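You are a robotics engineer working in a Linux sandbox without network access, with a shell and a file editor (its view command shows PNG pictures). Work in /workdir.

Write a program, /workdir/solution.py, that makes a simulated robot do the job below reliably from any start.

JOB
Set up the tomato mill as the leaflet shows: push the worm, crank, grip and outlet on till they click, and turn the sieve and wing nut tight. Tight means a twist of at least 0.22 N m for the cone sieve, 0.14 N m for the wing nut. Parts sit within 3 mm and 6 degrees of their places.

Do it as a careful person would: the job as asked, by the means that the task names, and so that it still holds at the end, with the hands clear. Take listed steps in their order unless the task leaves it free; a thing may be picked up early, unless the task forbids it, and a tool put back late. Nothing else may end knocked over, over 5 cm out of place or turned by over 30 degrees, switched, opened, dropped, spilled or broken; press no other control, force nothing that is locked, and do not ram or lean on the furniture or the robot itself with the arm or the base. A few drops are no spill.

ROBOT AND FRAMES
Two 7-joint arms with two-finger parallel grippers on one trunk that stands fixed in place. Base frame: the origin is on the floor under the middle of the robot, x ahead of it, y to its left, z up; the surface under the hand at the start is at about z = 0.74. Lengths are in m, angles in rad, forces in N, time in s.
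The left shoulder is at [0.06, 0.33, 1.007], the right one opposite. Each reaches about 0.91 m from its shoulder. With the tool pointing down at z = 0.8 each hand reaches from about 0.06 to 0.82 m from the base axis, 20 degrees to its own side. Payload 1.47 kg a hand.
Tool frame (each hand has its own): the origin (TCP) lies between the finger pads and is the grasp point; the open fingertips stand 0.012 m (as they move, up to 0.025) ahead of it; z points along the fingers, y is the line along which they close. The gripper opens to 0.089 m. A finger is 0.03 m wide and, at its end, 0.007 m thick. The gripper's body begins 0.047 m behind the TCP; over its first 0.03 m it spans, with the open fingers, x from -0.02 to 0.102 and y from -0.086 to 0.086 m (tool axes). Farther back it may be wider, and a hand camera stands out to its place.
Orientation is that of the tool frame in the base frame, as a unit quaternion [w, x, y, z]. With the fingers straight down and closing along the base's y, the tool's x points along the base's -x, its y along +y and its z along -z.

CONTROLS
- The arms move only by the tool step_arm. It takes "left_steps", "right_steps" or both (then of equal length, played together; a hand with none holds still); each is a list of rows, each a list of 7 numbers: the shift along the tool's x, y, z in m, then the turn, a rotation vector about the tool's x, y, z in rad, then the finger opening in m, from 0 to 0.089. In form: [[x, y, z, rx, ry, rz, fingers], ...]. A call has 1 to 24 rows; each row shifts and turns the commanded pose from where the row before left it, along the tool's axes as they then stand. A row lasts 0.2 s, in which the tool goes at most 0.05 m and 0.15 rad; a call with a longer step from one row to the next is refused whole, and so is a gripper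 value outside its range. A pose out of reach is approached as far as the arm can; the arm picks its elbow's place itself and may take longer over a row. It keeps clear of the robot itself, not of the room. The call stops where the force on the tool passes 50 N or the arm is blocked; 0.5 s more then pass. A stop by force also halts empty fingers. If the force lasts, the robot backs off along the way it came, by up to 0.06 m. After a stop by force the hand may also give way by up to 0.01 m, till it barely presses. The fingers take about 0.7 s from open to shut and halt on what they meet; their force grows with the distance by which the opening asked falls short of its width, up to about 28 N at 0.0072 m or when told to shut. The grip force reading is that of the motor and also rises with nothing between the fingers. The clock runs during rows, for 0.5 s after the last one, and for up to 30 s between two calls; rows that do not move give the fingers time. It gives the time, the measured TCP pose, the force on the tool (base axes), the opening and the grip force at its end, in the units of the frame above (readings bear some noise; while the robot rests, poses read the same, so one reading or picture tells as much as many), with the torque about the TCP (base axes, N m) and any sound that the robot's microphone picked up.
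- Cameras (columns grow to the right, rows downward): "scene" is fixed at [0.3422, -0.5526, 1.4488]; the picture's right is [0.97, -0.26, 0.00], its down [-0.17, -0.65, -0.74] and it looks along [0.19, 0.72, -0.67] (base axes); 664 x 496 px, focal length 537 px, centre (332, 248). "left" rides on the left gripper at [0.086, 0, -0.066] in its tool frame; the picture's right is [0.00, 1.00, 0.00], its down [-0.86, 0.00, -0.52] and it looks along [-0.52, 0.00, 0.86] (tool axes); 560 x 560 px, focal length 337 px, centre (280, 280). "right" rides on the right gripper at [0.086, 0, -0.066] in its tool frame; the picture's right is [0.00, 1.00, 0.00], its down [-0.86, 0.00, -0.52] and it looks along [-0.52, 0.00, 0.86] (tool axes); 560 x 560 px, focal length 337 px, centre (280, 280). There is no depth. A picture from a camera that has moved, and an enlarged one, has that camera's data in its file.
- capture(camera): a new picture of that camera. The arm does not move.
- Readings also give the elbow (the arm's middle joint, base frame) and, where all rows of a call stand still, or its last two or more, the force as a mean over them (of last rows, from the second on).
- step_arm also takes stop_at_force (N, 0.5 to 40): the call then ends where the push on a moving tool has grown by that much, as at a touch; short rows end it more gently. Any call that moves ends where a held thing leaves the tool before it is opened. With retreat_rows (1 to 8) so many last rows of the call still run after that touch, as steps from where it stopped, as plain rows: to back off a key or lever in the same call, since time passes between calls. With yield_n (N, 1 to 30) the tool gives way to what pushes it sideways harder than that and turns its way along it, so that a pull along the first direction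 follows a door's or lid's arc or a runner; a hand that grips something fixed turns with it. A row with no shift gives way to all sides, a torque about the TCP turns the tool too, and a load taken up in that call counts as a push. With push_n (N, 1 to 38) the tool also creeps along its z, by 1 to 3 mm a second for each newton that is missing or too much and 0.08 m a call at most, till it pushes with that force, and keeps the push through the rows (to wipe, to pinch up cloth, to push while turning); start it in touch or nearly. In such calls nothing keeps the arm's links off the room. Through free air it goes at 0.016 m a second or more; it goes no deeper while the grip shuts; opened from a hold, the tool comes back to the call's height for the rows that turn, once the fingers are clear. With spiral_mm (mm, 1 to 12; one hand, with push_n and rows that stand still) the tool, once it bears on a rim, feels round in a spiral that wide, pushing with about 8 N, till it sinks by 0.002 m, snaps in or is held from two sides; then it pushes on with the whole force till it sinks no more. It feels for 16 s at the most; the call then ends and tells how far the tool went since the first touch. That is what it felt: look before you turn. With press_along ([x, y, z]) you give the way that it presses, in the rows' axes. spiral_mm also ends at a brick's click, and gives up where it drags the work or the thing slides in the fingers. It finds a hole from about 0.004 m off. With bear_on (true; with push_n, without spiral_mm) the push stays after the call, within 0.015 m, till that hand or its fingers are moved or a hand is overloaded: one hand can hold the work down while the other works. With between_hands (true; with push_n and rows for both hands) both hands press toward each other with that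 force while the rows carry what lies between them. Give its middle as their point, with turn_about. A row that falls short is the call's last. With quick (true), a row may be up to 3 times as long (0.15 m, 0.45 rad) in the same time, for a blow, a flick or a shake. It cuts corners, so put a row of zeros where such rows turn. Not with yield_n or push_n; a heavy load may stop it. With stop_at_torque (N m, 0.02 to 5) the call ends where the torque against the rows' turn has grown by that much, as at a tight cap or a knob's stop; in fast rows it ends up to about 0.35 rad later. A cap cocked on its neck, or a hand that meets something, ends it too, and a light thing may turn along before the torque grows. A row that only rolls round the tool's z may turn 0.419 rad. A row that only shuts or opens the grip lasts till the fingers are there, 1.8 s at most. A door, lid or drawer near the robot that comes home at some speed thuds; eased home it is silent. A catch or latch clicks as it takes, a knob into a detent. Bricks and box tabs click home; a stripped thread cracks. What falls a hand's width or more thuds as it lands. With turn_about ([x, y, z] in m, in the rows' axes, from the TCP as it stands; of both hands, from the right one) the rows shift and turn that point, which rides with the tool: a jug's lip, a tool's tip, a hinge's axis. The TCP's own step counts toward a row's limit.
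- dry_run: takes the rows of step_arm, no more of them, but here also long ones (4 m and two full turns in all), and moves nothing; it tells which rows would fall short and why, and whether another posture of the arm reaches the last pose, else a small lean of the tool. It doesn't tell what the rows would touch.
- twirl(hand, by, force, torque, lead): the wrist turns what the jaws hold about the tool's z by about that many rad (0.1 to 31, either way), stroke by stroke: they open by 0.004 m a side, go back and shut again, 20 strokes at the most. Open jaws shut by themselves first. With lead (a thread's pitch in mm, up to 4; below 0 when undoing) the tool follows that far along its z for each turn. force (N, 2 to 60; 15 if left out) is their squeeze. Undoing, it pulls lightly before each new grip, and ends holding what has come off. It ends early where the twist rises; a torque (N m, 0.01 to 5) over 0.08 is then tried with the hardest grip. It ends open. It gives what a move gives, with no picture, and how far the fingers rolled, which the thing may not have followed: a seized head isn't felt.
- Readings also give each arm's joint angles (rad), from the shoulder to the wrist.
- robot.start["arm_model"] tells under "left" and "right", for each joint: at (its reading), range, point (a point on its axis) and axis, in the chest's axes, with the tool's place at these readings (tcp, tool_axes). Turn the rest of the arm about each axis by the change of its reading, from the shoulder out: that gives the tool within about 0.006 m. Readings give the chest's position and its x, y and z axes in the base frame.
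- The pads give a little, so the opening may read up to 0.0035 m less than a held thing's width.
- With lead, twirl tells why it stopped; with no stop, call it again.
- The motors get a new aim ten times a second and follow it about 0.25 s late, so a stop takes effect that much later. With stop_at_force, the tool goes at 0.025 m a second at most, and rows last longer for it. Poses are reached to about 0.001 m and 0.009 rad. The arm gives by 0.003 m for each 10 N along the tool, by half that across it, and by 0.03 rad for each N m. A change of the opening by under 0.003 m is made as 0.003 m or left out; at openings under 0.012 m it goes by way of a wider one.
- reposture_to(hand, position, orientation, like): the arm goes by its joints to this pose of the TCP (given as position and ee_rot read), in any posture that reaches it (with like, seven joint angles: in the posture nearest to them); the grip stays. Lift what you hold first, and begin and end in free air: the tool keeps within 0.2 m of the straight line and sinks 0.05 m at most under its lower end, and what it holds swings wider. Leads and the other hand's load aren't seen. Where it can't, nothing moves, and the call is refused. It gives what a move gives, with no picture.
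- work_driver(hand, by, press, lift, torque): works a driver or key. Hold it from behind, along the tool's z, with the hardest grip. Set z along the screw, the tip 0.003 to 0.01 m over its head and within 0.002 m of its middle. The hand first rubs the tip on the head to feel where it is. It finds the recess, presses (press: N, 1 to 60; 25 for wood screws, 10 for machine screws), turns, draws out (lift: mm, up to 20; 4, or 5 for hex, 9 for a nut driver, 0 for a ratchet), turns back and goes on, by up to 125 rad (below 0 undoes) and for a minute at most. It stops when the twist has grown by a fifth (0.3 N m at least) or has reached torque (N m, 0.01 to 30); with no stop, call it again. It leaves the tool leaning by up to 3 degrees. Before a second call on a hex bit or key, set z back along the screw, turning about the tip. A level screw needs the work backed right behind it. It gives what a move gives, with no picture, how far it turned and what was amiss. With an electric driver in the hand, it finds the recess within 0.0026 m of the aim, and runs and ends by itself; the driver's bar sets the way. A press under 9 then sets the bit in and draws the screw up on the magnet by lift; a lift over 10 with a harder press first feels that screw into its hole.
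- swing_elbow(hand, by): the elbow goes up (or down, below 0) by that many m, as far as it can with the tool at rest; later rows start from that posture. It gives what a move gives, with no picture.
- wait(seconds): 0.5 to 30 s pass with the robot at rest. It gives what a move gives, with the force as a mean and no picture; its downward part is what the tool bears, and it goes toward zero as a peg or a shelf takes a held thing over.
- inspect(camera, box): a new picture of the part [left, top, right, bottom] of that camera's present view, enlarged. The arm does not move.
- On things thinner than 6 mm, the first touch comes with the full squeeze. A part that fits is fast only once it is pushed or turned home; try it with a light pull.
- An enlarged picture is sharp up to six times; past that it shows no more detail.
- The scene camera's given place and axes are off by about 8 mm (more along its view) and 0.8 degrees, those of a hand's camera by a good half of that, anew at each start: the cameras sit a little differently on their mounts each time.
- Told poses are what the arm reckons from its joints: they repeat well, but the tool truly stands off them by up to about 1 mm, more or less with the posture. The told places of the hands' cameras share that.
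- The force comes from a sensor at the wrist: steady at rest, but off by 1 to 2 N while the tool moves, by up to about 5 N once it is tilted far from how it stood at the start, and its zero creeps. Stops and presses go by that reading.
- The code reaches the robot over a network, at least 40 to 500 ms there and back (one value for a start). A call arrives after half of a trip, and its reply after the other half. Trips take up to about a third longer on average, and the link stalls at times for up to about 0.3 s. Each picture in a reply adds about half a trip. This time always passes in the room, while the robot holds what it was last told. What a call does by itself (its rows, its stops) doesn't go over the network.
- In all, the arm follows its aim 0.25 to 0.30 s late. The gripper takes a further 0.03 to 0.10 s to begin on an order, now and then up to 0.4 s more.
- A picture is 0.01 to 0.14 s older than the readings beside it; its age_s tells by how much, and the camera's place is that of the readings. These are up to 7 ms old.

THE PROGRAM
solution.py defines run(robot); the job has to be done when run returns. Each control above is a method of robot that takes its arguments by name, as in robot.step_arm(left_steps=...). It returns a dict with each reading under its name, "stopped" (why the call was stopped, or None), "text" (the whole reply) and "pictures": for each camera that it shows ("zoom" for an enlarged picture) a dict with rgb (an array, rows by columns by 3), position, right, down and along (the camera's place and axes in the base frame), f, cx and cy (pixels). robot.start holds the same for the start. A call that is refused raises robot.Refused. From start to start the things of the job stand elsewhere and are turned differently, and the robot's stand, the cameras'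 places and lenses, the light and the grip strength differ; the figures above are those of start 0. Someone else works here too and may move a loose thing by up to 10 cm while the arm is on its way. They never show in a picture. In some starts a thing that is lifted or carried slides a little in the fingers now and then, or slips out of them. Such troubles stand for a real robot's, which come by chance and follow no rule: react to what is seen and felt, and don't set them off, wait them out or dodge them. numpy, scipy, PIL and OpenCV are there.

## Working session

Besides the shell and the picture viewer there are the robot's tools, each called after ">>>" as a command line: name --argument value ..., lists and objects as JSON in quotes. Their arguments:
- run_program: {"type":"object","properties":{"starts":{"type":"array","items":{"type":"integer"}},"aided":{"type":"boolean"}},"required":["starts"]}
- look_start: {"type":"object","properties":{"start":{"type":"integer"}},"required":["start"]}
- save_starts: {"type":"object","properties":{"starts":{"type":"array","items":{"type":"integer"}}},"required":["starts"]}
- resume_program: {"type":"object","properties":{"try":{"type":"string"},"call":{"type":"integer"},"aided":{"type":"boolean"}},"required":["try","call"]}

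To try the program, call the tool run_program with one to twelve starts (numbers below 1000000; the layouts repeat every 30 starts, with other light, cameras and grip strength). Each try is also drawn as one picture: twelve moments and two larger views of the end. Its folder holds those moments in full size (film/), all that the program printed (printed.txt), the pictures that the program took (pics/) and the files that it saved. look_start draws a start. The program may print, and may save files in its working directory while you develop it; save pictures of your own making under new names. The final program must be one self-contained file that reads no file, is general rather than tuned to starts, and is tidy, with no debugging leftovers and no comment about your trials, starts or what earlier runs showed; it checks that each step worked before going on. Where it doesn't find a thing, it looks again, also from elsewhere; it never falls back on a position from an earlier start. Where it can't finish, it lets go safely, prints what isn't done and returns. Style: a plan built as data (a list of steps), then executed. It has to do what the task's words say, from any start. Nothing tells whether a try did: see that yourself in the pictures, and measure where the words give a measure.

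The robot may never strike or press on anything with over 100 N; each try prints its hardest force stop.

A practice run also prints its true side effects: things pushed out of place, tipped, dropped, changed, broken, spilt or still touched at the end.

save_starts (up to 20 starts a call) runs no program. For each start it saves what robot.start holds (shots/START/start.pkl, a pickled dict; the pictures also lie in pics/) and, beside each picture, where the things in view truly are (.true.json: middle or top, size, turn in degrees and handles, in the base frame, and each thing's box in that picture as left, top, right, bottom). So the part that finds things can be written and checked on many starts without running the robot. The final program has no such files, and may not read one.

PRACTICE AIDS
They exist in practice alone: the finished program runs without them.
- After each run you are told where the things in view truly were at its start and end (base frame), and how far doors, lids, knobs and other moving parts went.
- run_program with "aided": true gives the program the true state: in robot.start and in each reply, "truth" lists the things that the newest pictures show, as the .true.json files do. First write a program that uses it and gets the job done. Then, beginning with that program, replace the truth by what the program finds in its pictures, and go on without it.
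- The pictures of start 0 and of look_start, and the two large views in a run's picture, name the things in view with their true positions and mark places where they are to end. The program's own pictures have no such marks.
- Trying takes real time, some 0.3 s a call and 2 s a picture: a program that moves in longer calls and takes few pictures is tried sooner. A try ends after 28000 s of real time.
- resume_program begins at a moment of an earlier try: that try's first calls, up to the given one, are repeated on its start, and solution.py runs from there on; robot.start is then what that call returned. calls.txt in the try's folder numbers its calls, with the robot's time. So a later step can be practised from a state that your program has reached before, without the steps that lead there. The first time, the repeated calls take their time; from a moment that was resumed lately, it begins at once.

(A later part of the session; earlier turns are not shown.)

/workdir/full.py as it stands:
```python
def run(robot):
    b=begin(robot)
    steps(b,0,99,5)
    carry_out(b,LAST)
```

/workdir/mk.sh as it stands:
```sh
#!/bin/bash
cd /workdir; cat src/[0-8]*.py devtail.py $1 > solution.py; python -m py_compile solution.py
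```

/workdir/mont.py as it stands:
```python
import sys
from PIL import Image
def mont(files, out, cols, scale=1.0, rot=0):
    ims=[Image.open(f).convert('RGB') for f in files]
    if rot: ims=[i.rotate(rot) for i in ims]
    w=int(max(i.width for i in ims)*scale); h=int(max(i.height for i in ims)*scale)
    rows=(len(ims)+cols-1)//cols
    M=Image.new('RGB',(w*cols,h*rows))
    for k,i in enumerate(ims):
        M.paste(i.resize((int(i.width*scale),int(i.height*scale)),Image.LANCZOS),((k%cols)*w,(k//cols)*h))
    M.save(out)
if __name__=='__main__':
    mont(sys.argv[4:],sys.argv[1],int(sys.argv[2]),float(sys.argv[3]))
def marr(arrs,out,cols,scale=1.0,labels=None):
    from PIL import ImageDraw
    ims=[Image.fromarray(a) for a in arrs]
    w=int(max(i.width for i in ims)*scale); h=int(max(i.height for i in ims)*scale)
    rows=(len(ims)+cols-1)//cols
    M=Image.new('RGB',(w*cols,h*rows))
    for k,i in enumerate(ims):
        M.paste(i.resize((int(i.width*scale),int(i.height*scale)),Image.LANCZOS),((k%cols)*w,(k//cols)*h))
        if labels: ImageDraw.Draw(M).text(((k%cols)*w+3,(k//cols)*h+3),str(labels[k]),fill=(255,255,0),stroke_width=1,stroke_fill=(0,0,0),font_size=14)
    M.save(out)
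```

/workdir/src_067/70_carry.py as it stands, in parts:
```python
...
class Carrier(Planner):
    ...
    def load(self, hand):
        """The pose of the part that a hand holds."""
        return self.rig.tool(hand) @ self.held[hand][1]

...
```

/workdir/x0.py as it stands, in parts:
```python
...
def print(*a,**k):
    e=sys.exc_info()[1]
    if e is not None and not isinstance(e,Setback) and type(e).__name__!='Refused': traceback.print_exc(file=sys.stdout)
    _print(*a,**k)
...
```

View /workdir/runs/068_start32/film.png

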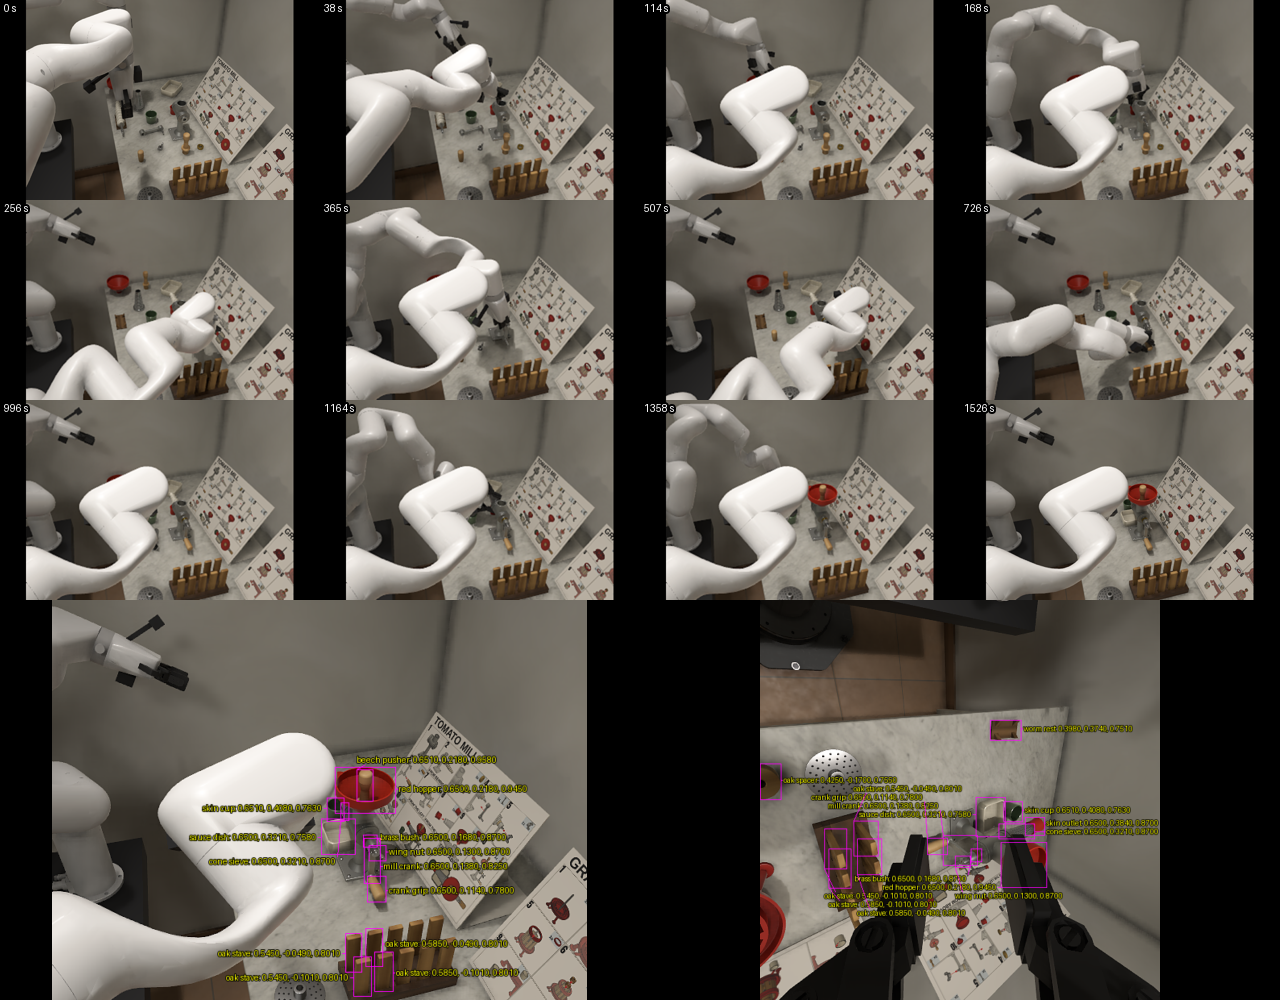

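```bash
cd /workdir/runs/068_start32/pics && python ../../../mont.py /tmp/m.png 5 0.55 487_zoom.png 497_zoom.png 507_zoom.png 527_zoom.png 542_zoom.png 550_right.png 551_zoom.png 562_zoom.png 570_zoom.png 576_zoom.png; ls 48[0-9]_* 49[0-9]_*; python - <<'EOF'
import json,numpy as np
for n in (481,487,491,497,507,527,542,562,570,576):
    d=json.load(open(f'{n}_zoom.json')); print(n,np.round(d['position'],3),np.round(d['along'],2))
EOF
```

```text
481_zoom.json
481_zoom.png
487_zoom.json
487_zoom.png
491_zoom.json
491_zoom.png
497_zoom.json
497_zoom.png
481 [0.438 0.341 0.844] [ 0.49  0.87 -0.02]
487 [0.617 0.403 1.001] [ 0.25  0.03 -0.97]
491 [0.653 0.393 1.006] [-0.02  0.19 -0.98]
497 [0.652 0.378 0.995] [-0.02  0.38 -0.93]
507 [0.623 0.372 0.986] [ 0.22  0.38 -0.9 ]
527 [0.469 0.092 0.919] [ 0.09  0.19 -0.98]
542 [0.462 0.088 0.932] [ 0.1   0.18 -0.98]
562 [0.565 0.296 0.888] [-0.27 -0.59 -0.76]
570 [0.56  0.288 0.868] [-0.27 -0.59 -0.76]
576 [0.629 0.505 0.947] [ 0.23 -0.52 -0.82]
```

View /tmp/m.png

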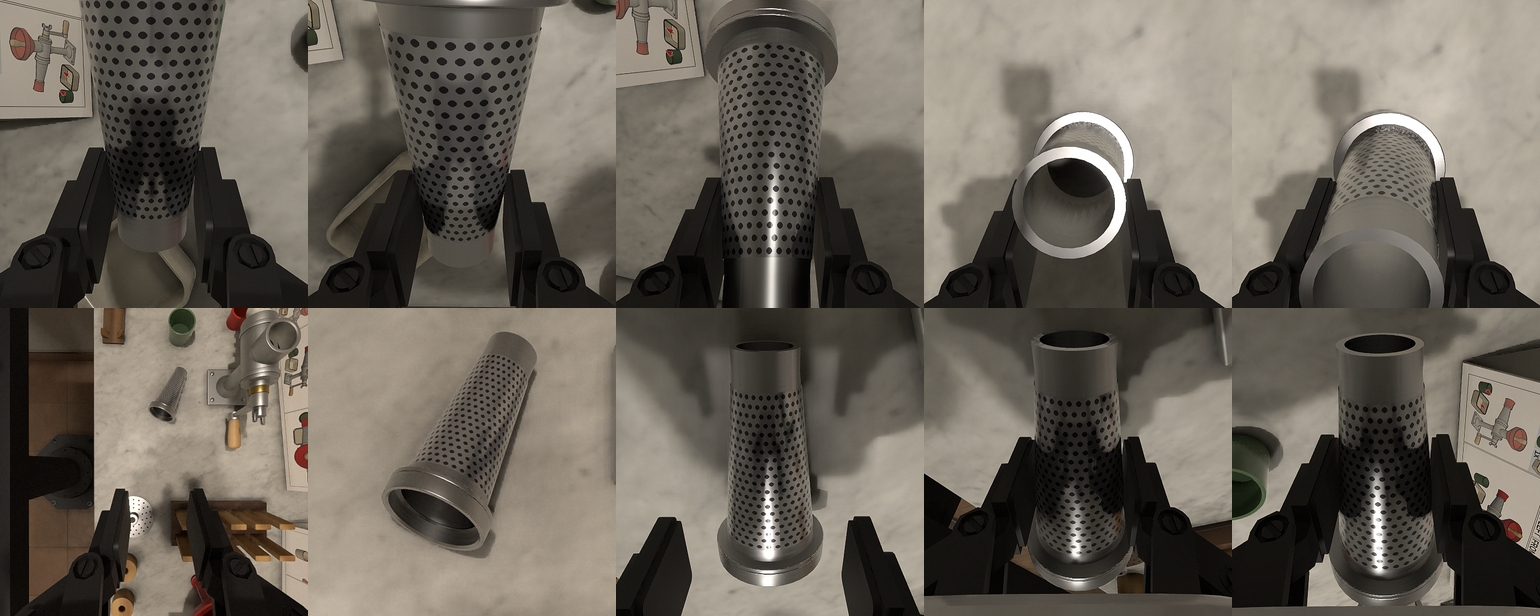

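```bash
cd /workdir && sed -i 's/steps(b,0,99,5)/steps(b,0,99,8)/' full.py && ./mk.sh "x0.py full.py" && echo built
```

```text
built
```

>>> run_program --starts '[33,34,35,36,37,38,39,40,41,42]'

```text
start 33: the program ran to its end; ended at 1153 s after 652 calls; force stops 0; side effects: none; picture: runs/069_start33/film.png
truly, at the start (base frame, m): brass bush middle [0.436, -0.072, 0.745], turned 92.0 degrees; red hopper middle [0.343, 0.476, 0.778], turned -11.0 degrees; beech pusher middle [0.522, 0.015, 0.796], turned 153.0 degrees; sauce dish middle [0.598, 0.465, 0.758], turned -171.0 degrees; skin cup middle [0.434, 0.276, 0.763], turned 142.0 degrees; white worm middle [0.304, 0.24, 0.766], turned 101.0 degrees; cone sieve middle [0.558, 0.265, 0.794], turned 69.0 degrees; skin outlet middle [0.643, 0.266, 0.759], turned -108.0 degrees; mill crank middle [0.347, 0.07, 0.752], turned -11.0 degrees; wing nut middle [0.614, -0.054, 0.753], turned 153.0 degrees; crank grip middle [0.417, 0.146, 0.768], turned 33.0 degrees; oak stave middle [0.445, -0.149, 0.801], turned -180.0 degrees; oak stave middle [0.485, -0.149, 0.801], turned -180.0 degrees; oak stave middle [0.445, -0.201, 0.801], turned -180.0 degrees; oak stave middle [0.525, -0.149, 0.801], turned -180.0 degrees; oak stave middle [0.485, -0.201, 0.801], turned -180.0 degrees
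truly, at the end (base frame, m): brass bush middle [0.55, 0.068, 0.87], turned -180.0 degrees; red hopper middle [0.55, 0.119, 0.945], turned -131.0 degrees; beech pusher middle [0.55, 0.118, 0.958], turned 142.0 degrees; sauce dish middle [0.549, 0.222, 0.758], turned 91.0 degrees; skin cup middle [0.55, 0.307, 0.763], turned 7.0 degrees; cone sieve middle [0.55, 0.221, 0.87], turned -180.0 degrees; skin outlet middle [0.55, 0.284, 0.87], turned 0.0 degrees; mill crank middle [0.55, 0.038, 0.825], turned 1.0 degrees; wing nut middle [0.55, 0.03, 0.87], turned 0.0 degrees; crank grip middle [0.551, 0.014, 0.78], turned 0.0 degrees; oak stave middle [0.445, -0.201, 0.801], turned -180.0 degrees; oak stave middle [0.445, -0.149, 0.801], turned -180.0 degrees; oak stave middle [0.485, -0.201, 0.801], turned -180.0 degrees; oak stave middle [0.485, -0.149, 0.801], turned -180.0 degrees; oak stave middle [0.525, -0.201, 0.801], turned -180.0 degrees; oak stave middle [0.525, -0.149, 0.801], turned -180.0 degrees

start 34: the program ran to its end; ended at 1135 s after 621 calls; force stops 0; side effects: none; picture: runs/069_start34/film.png
truly, at the start (base frame, m): brass bush middle [0.47, -0.087, 0.745], turned -148.0 degrees; red hopper middle [0.324, 0.423, 0.778], turned -119.0 degrees; beech pusher middle [0.424, 0.042, 0.796], turned -106.0 degrees; sauce dish middle [0.483, 0.405, 0.758], turned 165.0 degrees; skin cup middle [0.606, 0.172, 0.763], turned 67.0 degrees; white worm middle [0.291, 0.142, 0.766], turned 90.0 degrees; cone sieve middle [0.481, 0.256, 0.794], turned -28.0 degrees; skin outlet middle [0.568, 0.265, 0.759], turned 141.0 degrees; mill crank middle [0.331, -0.046, 0.752], turned -3.0 degrees; wing nut middle [0.604, -0.19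, 0.753], turned 64.0 degrees; crank grip middle [0.404, 0.162, 0.768], turned 75.0 degrees; oak stave middle [0.445, -0.249, 0.801], turned -180.0 degrees; oak stave middle [0.485, -0.249, 0.801], turned -180.0 degrees; oak stave middle [0.525, -0.249, 0.801], turned -180.0 degrees; oak stave middle [0.445, -0.301, 0.801], turned -180.0 degrees; oak stave middle [0.485, -0.301, 0.801], turned -180.0 degrees
truly, at the end (base frame, m): brass bush middle [0.55, -0.032, 0.87], turned -180.0 degrees; red hopper middle [0.55, 0.019, 0.945], turned 106.0 degrees; beech pusher middle [0.551, 0.018, 0.958], turned -75.0 degrees; sauce dish middle [0.55, 0.121, 0.758], turned 90.0 degrees; skin cup middle [0.551, 0.206, 0.763], turned 141.0 degrees; cone sieve middle [0.55, 0.121, 0.87], turned 180.0 degrees; skin outlet middle [0.55, 0.184, 0.87], turned 180.0 degrees; mill crank middle [0.55, -0.062, 0.825], turned 2.0 degrees; wing nut middle [0.55, -0.07, 0.87], turned -180.0 degrees; crank grip middle [0.55, -0.086, 0.78], turned -180.0 degrees; oak stave middle [0.445, -0.301, 0.801], turned -180.0 degrees; oak stave middle [0.445, -0.249, 0.801], turned -180.0 degrees; oak stave middle [0.485, -0.301, 0.801], turned -180.0 degrees; oak stave middle [0.485, -0.249, 0.801], turned -180.0 degrees; oak stave middle [0.525, -0.301, 0.801], turned -180.0 degrees; oak spacer middle [0.325, -0.37, 0.755], turned 90.0 degrees

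start 35: the program ran to its end; ended at 1215 s after 711 calls; force stops 0; side effects: none; picture: runs/069_start35/film.png
truly, at the start (base frame, m): brass bush middle [0.587, -0.171, 0.745], turned 88.0 degrees; red hopper middle [0.32, 0.389, 0.778], turned -95.0 degrees; beech pusher middle [0.404, 0.044, 0.796], turned 82.0 degrees; sauce dish middle [0.472, 0.408, 0.758], turned -137.0 degrees; skin cup middle [0.502, 0.141, 0.763], turned -156.0 degrees; white worm middle [0.257, 0.149, 0.766], turned 97.0 degrees; cone sieve middle [0.442, 0.239, 0.794], turned 71.0 degrees; skin outlet middle [0.397, 0.152, 0.759], turned -92.0 degrees; mill crank middle [0.278, -0.054, 0.752], turned -4.0 degrees; wing nut middle [0.372, -0.044, 0.753], turned -88.0 degrees; crank grip middle [0.558, -0.048, 0.768], turned 70.0 degrees; oak stave middle [0.395, -0.249, 0.801], turned -180.0 degrees; oak stave middle [0.435, -0.249, 0.801], turned -180.0 degrees; oak stave middle [0.475, -0.249, 0.801], turned -180.0 degrees; oak stave middle [0.395, -0.301, 0.801], turned -180.0 degrees; oak stave middle [0.435, -0.301, 0.801], turned -180.0 degrees
truly, at the end (base frame, m): brass bush middle [0.5, -0.032, 0.87], turned 0.0 degrees; red hopper middle [0.499, 0.019, 0.945], turned 116.0 degrees; beech pusher middle [0.499, 0.019, 0.958], turned 68.0 degrees; sauce dish middle [0.498, 0.123, 0.758], turned 91.0 degrees; skin cup middle [0.499, 0.207, 0.763], turned -174.0 degrees; cone sieve middle [0.5, 0.121, 0.87], turned 0.0 degrees; skin outlet middle [0.5, 0.184, 0.87], turned 0.0 degrees; mill crank middle [0.5, -0.062, 0.825], turned 179.0 degrees; wing nut middle [0.5, -0.07, 0.87], turned -180.0 degrees; crank grip middle [0.5, -0.086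, 0.78], turned 0.0 degrees; oak stave middle [0.395, -0.301, 0.801], turned -180.0 degrees; oak stave middle [0.395, -0.249, 0.801], turned -180.0 degrees; oak stave middle [0.435, -0.301, 0.801], turned -180.0 degrees; oak stave middle [0.435, -0.249, 0.801], turned -180.0 degrees; oak stave middle [0.475, -0.301, 0.801], turned -180.0 degrees; oak spacer middle [0.275, -0.37, 0.755], turned 90.0 degrees

start 36: the program ran to its end; ended at 1248 s after 617 calls; force stops 0; side effects: none; picture: runs/069_start36/film.png
truly, at the start (base frame, m): brass bush middle [0.477, 0.034, 0.745], turned 161.0 degrees; red hopper middle [0.469, 0.563, 0.778], turned 122.0 degrees; beech pusher middle [0.801, 0.198, 0.796], turned 42.0 degrees; sauce dish middle [0.755, 0.472, 0.758], turned -89.0 degrees; skin cup middle [0.607, 0.45, 0.763], turned 110.0 degrees; white worm middle [0.498, 0.344, 0.766], turned 72.0 degrees; cone sieve middle [0.622, 0.36, 0.794], turned -86.0 degrees; skin outlet middle [0.666, 0.271, 0.759], turned -22.0 degrees; mill crank middle [0.5, 0.134, 0.752], turned 5.0 degrees; wing nut middle [0.609, 0.123, 0.753], turned -91.0 degrees; crank grip middle [0.596, 0.201, 0.768], turned -72.0 degrees; oak stave middle [0.595, -0.099, 0.801], turned -180.0 degrees; strainer disc middle [0.49, -0.115, 0.752], turned 90.0 degrees; oak stave middle [0.595, -0.151, 0.801], turned -180.0 degrees; oak stave middle [0.635, -0.099, 0.801], turned -180.0 degrees; oak spacer middle [0.475, -0.22, 0.755], turned 90.0 degrees
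truly, at the end (base frame, m): brass bush middle [0.7, 0.118, 0.87], turned -180.0 degrees; red hopper middle [0.699, 0.169, 0.945], turned 4.0 degrees; beech pusher middle [0.699, 0.168, 0.958], turned 30.0 degrees; sauce dish middle [0.7, 0.271, 0.758], turned -89.0 degrees; skin cup middle [0.7, 0.357, 0.763], turned -29.0 degrees; cone sieve middle [0.7, 0.271, 0.87], turned -180.0 degrees; skin outlet middle [0.7, 0.334, 0.87], turned 0.0 degrees; mill crank middle [0.699, 0.088, 0.825], turned 180.0 degrees; wing nut middle [0.7, 0.08, 0.87], turned -180.0 degrees; crank grip middle [0.698, 0.064, 0.78], turned 0.0 degrees; strainer disc middle [0.49, -0.115, 0.752], turned 90.0 degrees; oak spacer middle [0.475, -0.22, 0.755], turned 90.0 degrees; oak stave middle [0.595, -0.104, 0.801], turned -180.0 degrees; worm rest middle [0.495, 0.334, 0.751], turned -108.0 degrees; oak stave middle [0.595, -0.151, 0.801], turned -180.0 degrees

start 37: the program ran to its end; ended at 1206 s after 612 calls; force stops 0; side effects: none; picture: runs/069_start37/film.png
truly, at the start (base frame, m): brass bush middle [0.446, -0.123, 0.745], turned -7.0 degrees; red hopper middle [0.506, 0.422, 0.778], turned -13.0 degrees; beech pusher middle [0.591, -0.01, 0.796], turned -75.0 degrees; sauce dish middle [0.679, 0.249, 0.758], turned -96.0 degrees; skin cup middle [0.703, 0.136, 0.763], turned 84.0 degrees; white worm middle [0.419, 0.148, 0.766], turned 89.0 degrees; cone sieve middle [0.542, 0.295, 0.794], turned 162.0 degrees; skin outlet middle [0.764, 0.054, 0.759], turned 105.0 degrees; mill crank middle [0.434, -0.057, 0.752], turned 4.0 degrees; wing nut middle [0.575, 0.164, 0.753], turned -23.0 degrees; crank grip middle [0.53, -0.096, 0.768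], turned 110.0 degrees; oak stave middle [0.545, -0.249, 0.801], turned -180.0 degrees; oak stave middle [0.545, -0.301, 0.801], turned -180.0 degrees; oak stave middle [0.585, -0.249, 0.801], turned -180.0 degrees; strainer disc middle [0.44, -0.265, 0.752], turned 90.0 degrees; oak stave middle [0.585, -0.301, 0.801], turned -180.0 degrees
truly, at the end (base frame, m): brass bush middle [0.65, -0.032, 0.87], turned 0.0 degrees; red hopper middle [0.651, 0.019, 0.945], turned -117.0 degrees; beech pusher middle [0.651, 0.019, 0.958], turned -91.0 degrees; sauce dish middle [0.65, 0.122, 0.758], turned -90.0 degrees; skin cup middle [0.65, 0.207, 0.763], turned 146.0 degrees; cone sieve middle [0.65, 0.121, 0.87], turned 0.0 degrees; skin outlet middle [0.65, 0.184, 0.87], turned -180.0 degrees; mill crank middle [0.65, -0.062, 0.825], turned 179.0 degrees; wing nut middle [0.65, -0.07, 0.87], turned 0.0 degrees; crank grip middle [0.649, -0.086, 0.78], turned 0.0 degrees; oak stave middle [0.545, -0.301, 0.801], turned -180.0 degrees; oak stave middle [0.545, -0.249, 0.801], turned -180.0 degrees; oak spacer middle [0.425, -0.37, 0.755], turned 90.0 degrees; oak stave middle [0.585, -0.301, 0.801], turned -180.0 degrees; oak stave middle [0.585, -0.249, 0.801], turned -180.0 degrees; strainer disc middle [0.44, -0.265, 0.752], turned 90.0 degrees

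start 38: the program ran to its end; ended at 1085 s after 579 calls; force stops 0; side effects: none; picture: runs/069_start38/film.png
truly, at the start (base frame, m): brass bush middle [0.545, 0.126, 0.745], turned 122.0 degrees; red hopper middle [0.481, 0.574, 0.778], turned 148.0 degrees; beech pusher middle [0.709, 0.318, 0.796], turned -84.0 degrees; sauce dish middle [0.76, 0.572, 0.758], turned -93.0 degrees; skin cup middle [0.758, 0.446, 0.763], turned 172.0 degrees; white worm middle [0.466, 0.294, 0.766], turned 100.0 degrees; cone sieve middle [0.594, 0.381, 0.794], turned 19.0 degrees; skin outlet middle [0.765, 0.255, 0.759], turned 167.0 degrees; mill crank middle [0.584, 0.042, 0.752], turned -20.0 degrees; wing nut middle [0.569, 0.212, 0.753], turned -104.0 degrees; crank grip middle [0.634, 0.148, 0.768], turned -146.0 degrees; oak stave middle [0.595, -0.099, 0.801], turned -180.0 degrees; oak stave middle [0.595, -0.151, 0.801], turned -180.0 degrees; oak stave middle [0.635, -0.099, 0.801], turned -180.0 degrees; oak stave middle [0.635, -0.151, 0.801], turned -180.0 degrees; oak stave middle [0.675, -0.099, 0.801], turned -180.0 degrees
truly, at the end (base frame, m): brass bush middle [0.7, 0.118, 0.87], turned 0.0 degrees; red hopper middle [0.7, 0.169, 0.945], turned 30.0 degrees; beech pusher middle [0.7, 0.168, 0.958], turned -143.0 degrees; sauce dish middle [0.699, 0.271, 0.758], turned -91.0 degrees; skin cup middle [0.699, 0.356, 0.763], turned 142.0 degrees; cone sieve middle [0.7, 0.271, 0.87], turned 180.0 degrees; skin outlet middle [0.7, 0.334, 0.87], turned 180.0 degrees; mill crank middle [0.7, 0.088, 0.825], turned 177.0 degrees; wing nut middle [0.7, 0.08, 0.87], turned -180.0 degrees; crank grip middle [0.7, 0.064,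 0.78], turned -180.0 degrees; oak spacer middle [0.475, -0.22, 0.755], turned 90.0 degrees; oak stave middle [0.595, -0.151, 0.801], turned -180.0 degrees; oak stave middle [0.595, -0.099, 0.801], turned -180.0 degrees; strainer disc middle [0.49, -0.115, 0.752], turned 90.0 degrees; worm rest middle [0.468, 0.283, 0.751], turned -80.0 degrees; oak spacer middle [0.468, -0.3, 0.755], turned 90.0 degrees

start 39: the program ran to its end; ended at 1120 s after 303 calls; force stops 0; side effects: none; picture: runs/069_start39/film.png
truly, at the start (base frame, m): brass bush middle [0.393, -0.044, 0.745], turned 61.0 degrees; red hopper middle [0.447, 0.393, 0.778], turned 103.0 degrees; beech pusher middle [0.579, 0.097, 0.796], turned -146.0 degrees; sauce dish middle [0.694, 0.375, 0.758], turned -66.0 degrees; skin cup middle [0.406, 0.168, 0.763], turned 85.0 degrees; white worm middle [0.311, 0.196, 0.766], turned 99.0 degrees; cone sieve middle [0.573, 0.249, 0.794], turned 30.0 degrees; skin outlet middle [0.462, -0.002, 0.759], turned 179.0 degrees; mill crank middle [0.362, -0.134, 0.752], turned 30.0 degrees; wing nut middle [0.251, -0.099, 0.753], turned 60.0 degrees; crank grip middle [0.565, -0.099, 0.768], turned 36.0 degrees; worm rest middle [0.312, 0.185, 0.751], turned -81.0 degrees; oak stave middle [0.445, -0.249, 0.801], turned -180.0 degrees; oak stave middle [0.485, -0.249, 0.801], turned -180.0 degrees; oak stave middle [0.445, -0.301, 0.801], turned -180.0 degrees; oak stave middle [0.525, -0.249, 0.801], turned -180.0 degrees
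truly, at the end (base frame, m): brass bush middle [0.393, -0.044, 0.745], turned 61.0 degrees; red hopper middle [0.447, 0.393, 0.778], turned 103.0 degrees; beech pusher middle [0.4, 0.061, 0.796], turned 169.0 degrees; sauce dish middle [0.694, 0.375, 0.758], turned -66.0 degrees; skin cup middle [0.392, 0.168, 0.763], turned 81.0 degrees; white worm middle [0.55, 0.214, 0.76], turned -119.0 degrees; cone sieve middle [0.577, 0.255, 0.794], turned 28.0 degrees; skin outlet middle [0.462, -0.002, 0.759], turned 179.0 degrees; mill crank middle [0.362, -0.134, 0.752], turned 30.0 degrees; wing nut middle [0.251, -0.099, 0.753], turned 60.0 degrees; crank grip middle [0.565, -0.099, 0.768], turned 36.0 degrees; oak stave middle [0.445, -0.301, 0.801], turned -180.0 degrees; oak stave middle [0.445, -0.249, 0.801], turned -180.0 degrees; oak stave middle [0.485, -0.301, 0.801], turned -180.0 degrees; oak stave middle [0.485, -0.249, 0.801], turned -180.0 degrees; oak stave middle [0.525, -0.301, 0.801], turned -180.0 degrees

start 40: the program ran to its end; ended at 1273 s after 675 calls; force stops 0; side effects: none; picture: runs/069_start40/film.png
truly, at the start (base frame, m): brass bush middle [0.688, 0.044, 0.745], turned -73.0 degrees; red hopper middle [0.371, 0.472, 0.778], turned -109.0 degrees; beech pusher middle [0.611, 0.189, 0.796], turned -91.0 degrees; sauce dish middle [0.535, 0.462, 0.758], turned -2.0 degrees; skin cup middle [0.692, 0.438, 0.763], turned -89.0 degrees; white worm middle [0.388, 0.231, 0.766], turned 72.0 degrees; cone sieve middle [0.571, 0.303, 0.794], turned -154.0 degrees; skin outlet middle [0.422, 0.033, 0.759], turned -168.0 degrees; mill crank middle [0.396, -0.05, 0.752], turned 20.0 degrees; wing nut middle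 [0.6, -0.118, 0.753], turned 25.0 degrees; crank grip middle [0.527, 0.019, 0.768], turned -133.0 degrees; worm rest middle [0.385, 0.221, 0.751], turned -108.0 degrees; oak stave middle [0.495, -0.199, 0.801], turned -180.0 degrees
truly, at the end (base frame, m): brass bush middle [0.6, 0.018, 0.87], turned -180.0 degrees; red hopper middle [0.601, 0.069, 0.945], turned 147.0 degrees; beech pusher middle [0.601, 0.068, 0.958], turned -152.0 degrees; sauce dish middle [0.6, 0.172, 0.758], turned -90.0 degrees; skin cup middle [0.599, 0.256, 0.763], turned -178.0 degrees; cone sieve middle [0.6, 0.171, 0.87], turned 0.0 degrees; skin outlet middle [0.6, 0.234, 0.87], turned -180.0 degrees; mill crank middle [0.6, -0.012, 0.825], turned 1.0 degrees; wing nut middle [0.6, -0.02, 0.87], turned -180.0 degrees; crank grip middle [0.601, -0.036, 0.78], turned -180.0 degrees; oak stave middle [0.495, -0.251, 0.801], turned -180.0 degrees; oak stave middle [0.495, -0.199, 0.801], turned -180.0 degrees; oak stave middle [0.535, -0.251, 0.801], turned -180.0 degrees; oak stave middle [0.535, -0.199, 0.801], turned -180.0 degrees; oak spacer middle [0.375, -0.32, 0.755], turned 90.0 degrees; strainer disc middle [0.39, -0.215, 0.752], turned 90.0 degrees

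start 41: the program ran to its end; ended at 1059 s after 576 calls; force stops 0; side effects: none; picture: runs/069_start41/film.png
truly, at the start (base frame, m): brass bush middle [0.602, -0.047, 0.745], turned -175.0 degrees; red hopper middle [0.407, 0.548, 0.778], turned 76.0 degrees; beech pusher middle [0.431, 0.373, 0.796], turned -150.0 degrees; sauce dish middle [0.571, 0.574, 0.758], turned 84.0 degrees; skin cup middle [0.577, 0.439, 0.763], turned 84.0 degrees; white worm middle [0.342, 0.329, 0.766], turned 87.0 degrees; cone sieve middle [0.55, 0.285, 0.794], turned -45.0 degrees; skin outlet middle [0.455, 0.228, 0.759], turned -179.0 degrees; mill crank middle [0.415, 0.144, 0.752], turned 1.0 degrees; wing nut middle [0.533, 0.01, 0.753], turned -113.0 degrees; crank grip middle [0.637, 0.059, 0.768], turned -121.0 degrees; oak stave middle [0.495, -0.099, 0.801], turned -180.0 degrees; oak stave middle [0.535, -0.099, 0.801], turned -180.0 degrees; oak stave middle [0.495, -0.151, 0.801], turned -180.0 degrees; oak stave middle [0.575, -0.099, 0.801], turned -180.0 degrees; oak stave middle [0.535, -0.151, 0.801], turned -180.0 degrees
truly, at the end (base frame, m): brass bush middle [0.6, 0.118, 0.87], turned -180.0 degrees; red hopper middle [0.6, 0.169, 0.945], turned 16.0 degrees; beech pusher middle [0.6, 0.168, 0.958], turned 135.0 degrees; sauce dish middle [0.6, 0.271, 0.758], turned 91.0 degrees; skin cup middle [0.599, 0.357, 0.763], turned 55.0 degrees; cone sieve middle [0.6, 0.27, 0.87], turned 180.0 degrees; skin outlet middle [0.6, 0.334, 0.87], turned 180.0 degrees; mill crank middle [0.6, 0.088, 0.825], turned 180.0 degrees; wing nut middle [0.6, 0.08, 0.87], turned 0.0 degrees; crank grip middle [0.599, 0.064, 0.78],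 turned 0.0 degrees; oak stave middle [0.495, -0.151, 0.801], turned -180.0 degrees; oak stave middle [0.495, -0.099, 0.801], turned -180.0 degrees; oak stave middle [0.535, -0.151, 0.801], turned -180.0 degrees; worm rest middle [0.342, 0.319, 0.751], turned -93.0 degrees; oak stave middle [0.535, -0.099, 0.801], turned -180.0 degrees; oak spacer middle [0.375, -0.22, 0.755], turned 90.0 degrees

start 42: the program ran to its end; ended at 1222 s after 654 calls; force stops 0; side effects: none; picture: runs/069_start42/film.png
truly, at the start (base frame, m): brass bush middle [0.511, 0.024, 0.745], turned -39.0 degrees; red hopper middle [0.408, 0.404, 0.778], turned 86.0 degrees; beech pusher middle [0.635, 0.154, 0.796], turned 122.0 degrees; sauce dish middle [0.845, 0.369, 0.758], turned -46.0 degrees; skin cup middle [0.686, 0.24, 0.763], turned -6.0 degrees; white worm middle [0.427, 0.202, 0.766], turned 79.0 degrees; cone sieve middle [0.594, 0.346, 0.794], turned -116.0 degrees; skin outlet middle [0.519, 0.138, 0.759], turned 145.0 degrees; mill crank middle [0.529, -0.134, 0.752], turned 30.0 degrees; wing nut middle [0.666, -0.069, 0.753], turned -135.0 degrees; crank grip middle [0.745, 0.109, 0.768], turned -133.0 degrees; worm rest middle [0.425, 0.191, 0.751], turned -101.0 degrees; oak stave middle [0.545, -0.249, 0.801], turned -180.0 degrees; oak stave middle [0.585, -0.249, 0.801], turned -180.0 degrees; oak stave middle [0.545, -0.301, 0.801], turned -180.0 degrees
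truly, at the end (base frame, m): brass bush middle [0.65, -0.032, 0.87], turned 0.0 degrees; red hopper middle [0.65, 0.019, 0.945], turned -37.0 degrees; beech pusher middle [0.65, 0.02, 0.958], turned 62.0 degrees; sauce dish middle [0.65, 0.121, 0.758], turned -90.0 degrees; skin cup middle [0.65, 0.206, 0.763], turned -6.0 degrees; cone sieve middle [0.65, 0.121, 0.87], turned -180.0 degrees; skin outlet middle [0.65, 0.184, 0.87], turned -180.0 degrees; mill crank middle [0.65, -0.062, 0.825], turned 1.0 degrees; wing nut middle [0.65, -0.07, 0.87], turned -180.0 degrees; crank grip middle [0.651, -0.086, 0.78], turned 180.0 degrees; worm rest middle [0.424, 0.192, 0.751], turned -101.0 degrees; oak stave middle [0.545, -0.301, 0.801], turned -180.0 degrees; oak stave middle [0.545, -0.249, 0.801], turned -180.0 degrees; oak spacer middle [0.425, -0.37, 0.755], turned 90.0 degrees; oak stave middle [0.585, -0.301, 0.801], turned -180.0 degrees; strainer disc middle [0.44, -0.265, 0.752], turned 90.0 degrees
```

```bash
cd /workdir && ./ov2 069 | cut -c1-130 | head -50; grep -v "^    " runs/069_start39/log.txt | grep -v "twist\|handling\|boxed_in" | cut -c1-160 | sed -n 12,60p
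```

```text
## 069_start33
turn the sieve tight: the left arm stopped on its way: stopped (left hand): the held thing left the tool; the commanded pose is no
set the dish under the sieve: the left arm finds no free way
[648] cup 1548/204;
## 069_start34
[297] REFUSED reposture_to was refused: it found no way there; nothing moved
[297] REFUSED reposture_to was refused: it found no way there; nothing moved
[298] REFUSED reposture_to was refused: it found no way there; nothing moved
push the grip on till it clicks: a part has been moved
[613] cup 1536/244;
## 069_start35
[709] cup 1625/231;
## 069_start36
push the worm in till it clicks: a part has been moved
[614] cup 1632/197;
## 069_start37
[333] REFUSED reposture_to was refused: it found no way there; nothing moved
[608] cup 1693/222;
## 069_start38
[557] REFUSED reposture_to was refused: it found no way there; nothing moved
[558] REFUSED reposture_to was refused: it found no way there; nothing moved
[573] cup 1507/169;
## 069_start39
push the worm in till it clicks: the right arm stopped on its way: stopped in row 7 (right hand): the force on the tool changed by
push the worm in till it clicks: the right arm stopped on its way: stopped in row 4 (right hand): the force on the tool changed by
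push the worm in till it clicks: the right arm does not come into the posture that it needs
push the worm in till it clicks: the right arm stopped on its way: stopped in row 10 (right hand): the force on the tool changed b
push the worm in till it clicks: there is no spot on which to set the worm
push the worm in till it clicks: the right arm stopped on its way: stopped in row 14 (right hand): the force on the tool changed b
push the worm in till it clicks: the right arm stopped on its way: stopped in row 9 (right hand): the force on the tool changed by
push the worm in till it clicks: the right arm stopped on its way: stopped in row 3 (right hand): the force on the tool changed by
[293] worm FAILED real 1488s cpu 104s
take the hands clear: the right arm stopped on its way: stopped in row 4 (right hand): the force on the tool changed by as much as
take the hands clear: the right arm stopped on its way: stopped in row 3 (right hand): the force on the tool changed by as much as
take the hands clear: the right arm stopped on its way: stopped (right hand): the held thing left the tool; the commanded pose is 
## 069_start40
turn the wing nut tight: the fingers did not close on the wing nut
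turn the wing nut tight: a part has been moved
[672] cup 1759/294;
## 069_start41
push the outlet on till it clicks: a part has been moved
[572] cup 1487/196;
## 069_start42
push the grip on till it clicks: a part has been moved
[651] cup 1649/225;
[ 42] close_look left worm 0.28 [298.73 254.61 766.07] moved [ 10.18 178.61]
[ 43] close_look right crank 0.62 [ 366.19 -132.95  751.78] moved [0.92 0.25]
[ 44] close_look right wing nut 0.68 [ 251.15 -100.32  752.24] moved [0.6  0.78]
[ 44] SNAPSHOT survey done real 252s cpu 43s
[ 44] ===== push the worm in till it clicks
[ 44] > put_on (worm)
[ 44] > set_aside (pusher (.))
[ 44] > pick (pusher Way(0.07 left w28 tilt15 at [  29.   78. -130.] z [-0.07 -0.25 -0.97]))
[ 50] close_look left pusher 0.81 [578.85  96.26 796.12] moved [0.4 0. ]
[ 51] < glance (left) False cpu 0.2
[ 53] close_look right worm 0.41 [311.24 188.25 764.99] moved [ 10.58 179.31]
[ 54] close_look right crank 0.67 [ 362.73 -134.72  751.76] moved [3.96 0.18]
[ 54] < glance (right) False cpu 1.4
[ 59] load pusher 0.8130878689963374 change in tool [-1.18  0.12  0.8   0.27  0.57 -0.21] middle [ 28.14  76.55 -34.52]
[ 59] > put_down (left .)
[ 59] > line_up (left .)
[ 63] load pusher 0.8423111503382451 change in tool [ 0.33 -0.1  -0.28 -0.04 -0.22 -0.01] middle [-149.62   38.87  -48.79]
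[ 64] < line_up (left .) . cpu 4.0
[ 64] > slide (left . . .)
[ 66] < slide (left . . .) True cpu 0.0
[ 69] close_look left pusher 0.86 [399.75  60.29 796.21] moved [1.6 0. ]
[ 69] < set_aside (pusher (.)) True cpu 15.3
[ 69] > pick (worm Way(0.50 right w40 tilt90 at [-255.  274. -103.] z [ 0.    0.01 -1.  ]))
[ 79] close_look right worm 0.48 [313.34 177.67 765.87] moved [1.32 0.75]
[ 80] < glance (right) False cpu 0.1
[ 81] < glance (left) False cpu 0.2
[ 88] load worm 0.44120856245559126 change in tool [ 0.29  0.02 -0.    0.19 -0.32  0.8 ] middle [-237.36  158.67  -64.36]
[ 88] > line_up (right .)
push the worm in till it clicks: the right arm stopped on its way: stopped in row 7 (right hand): the force on the tool changed by as much as was asked; the com
[100] SNAPSHOT setback real 403s cpu 72s
[101] load worm 0.4704226970211037 change in tool [-0.71  0.1   0.36  0.3  -1.45  1.33] middle [-18.46 185.33  -7.48]
[101] > put_on (worm)
[101] > line_up (right .)
push the worm in till it clicks: the right arm stopped on its way: stopped in row 4 (right hand): the force on the tool changed by as much as was asked; the com
[102] SNAPSHOT setback real 410s cpu 73s
[103] load worm 0.486787273622529 change in tool [ 0.07  0.02  0.05  0.1  -1.62  0.57] middle [-18.62 186.32  -9.65]
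[103] > put_on (worm)
[103] > line_up (right .)
[107] load worm 0.5179564358763102 change in tool [  4.19   0.05  -0.3    0.39 -15.7   -2.36] middle [ -0.28 184.1    0.42]
push the worm in till it clicks: the right arm does not come into the posture that it needs
[137] SNAPSHOT setback real 495s cpu 78s
[138] load worm 0.40216473411869935 change in tool [ 0.89  0.03 -0.25  0.05 -5.32  0.05] middle [-93.07 148.71 -75.84]
[138] > put_on (worm)
[138] > line_up (right .)
[144] load worm 0.4358034787154456 change in tool [ 0.54 -0.08 -0.45 -0.19  0.19  0.27] middle [ -0.41 183.89  -0.08]
[145] < line_up (right .) . cpu 1.7
[145] > slide (right . . . True False)
[161] < slide (right . . . True False) False cpu 0.1
[162] > line_up (right .)
```

```bash
cd /workdir && grep "close_look.*worm" runs/069_start39/log.txt | head -8; echo; grep -h "close_look.*worm" runs/069_start3[3-8]/log.txt runs/069_start4*/log.txt runs/061*/log.txt runs/060*/log.txt| awk '{n=substr($0,2,3)+0; if (n<60) print}' | sed 's/.*close_look //' | awk '{printf "%s%s ", substr($1,1,1), $3}'; cd runs/069_start39; ls *worm*.jpg | head -5; ls pics/*.png | sort | sed -n 14,20p;  python ../../mont.py /tmp/m.png 4 0.7 042_look_worm.jpg 053_look_worm.jpg 079_look_worm.jpg 088_load_worm.jpg $(ls pics/0[23]*_left.png | tail -1) $(ls pics/0[23]*_right.png | tail -1)
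```

```text
[ 40] close_look left worm 0.41 [312.83 182.66 766.75] moved [14.89 90.74]
[ 41] close_look right worm 0.44 [312.42 178.04 765.32] moved [19.17  1.22]
[ 42] close_look left worm 0.28 [298.73 254.61 766.07] moved [ 10.18 178.61]
[ 53] close_look right worm 0.41 [311.24 188.25 764.99] moved [ 10.58 179.31]
[ 79] close_look right worm 0.48 [313.34 177.67 765.87] moved [1.32 0.75]

r0.66 r0.68 r0.59 l0.68 r0.56 r0.7 l0.66 r0.51 r0.65 l0.69 r0.61 r0.69 r0.64 r0.59 r0.58 r0.62 r0.67 r0.67 l0.67 r0.57 l0.7 r0.62 l0.7 r0.59 l0.74 l0.71 r0.59 r0.73 r0.67 r0.67 r0.65 r0.68 r0.71 r0.59 l0.66 r0.57 r0.74 r0.68 r0.74 r0.65 r0.66 r0.64 r0.65 r0.64 l0.8 r0.69 r0.68 l0.68 r0.67 r0.69 l0.7 r0.64 r0.67 l0.61 040_look_worm.jpg
041_look_worm.jpg
042_look_worm.jpg
053_look_worm.jpg
079_look_worm.jpg
pics/036_left.png
pics/040_right.png
pics/041_zoom.png
pics/043_zoom.png
pics/044_zoom.png
pics/045_zoom.png
pics/046_zoom.pngls: cannot access 'pics/0[23]*_right.png': No such file or directory
```

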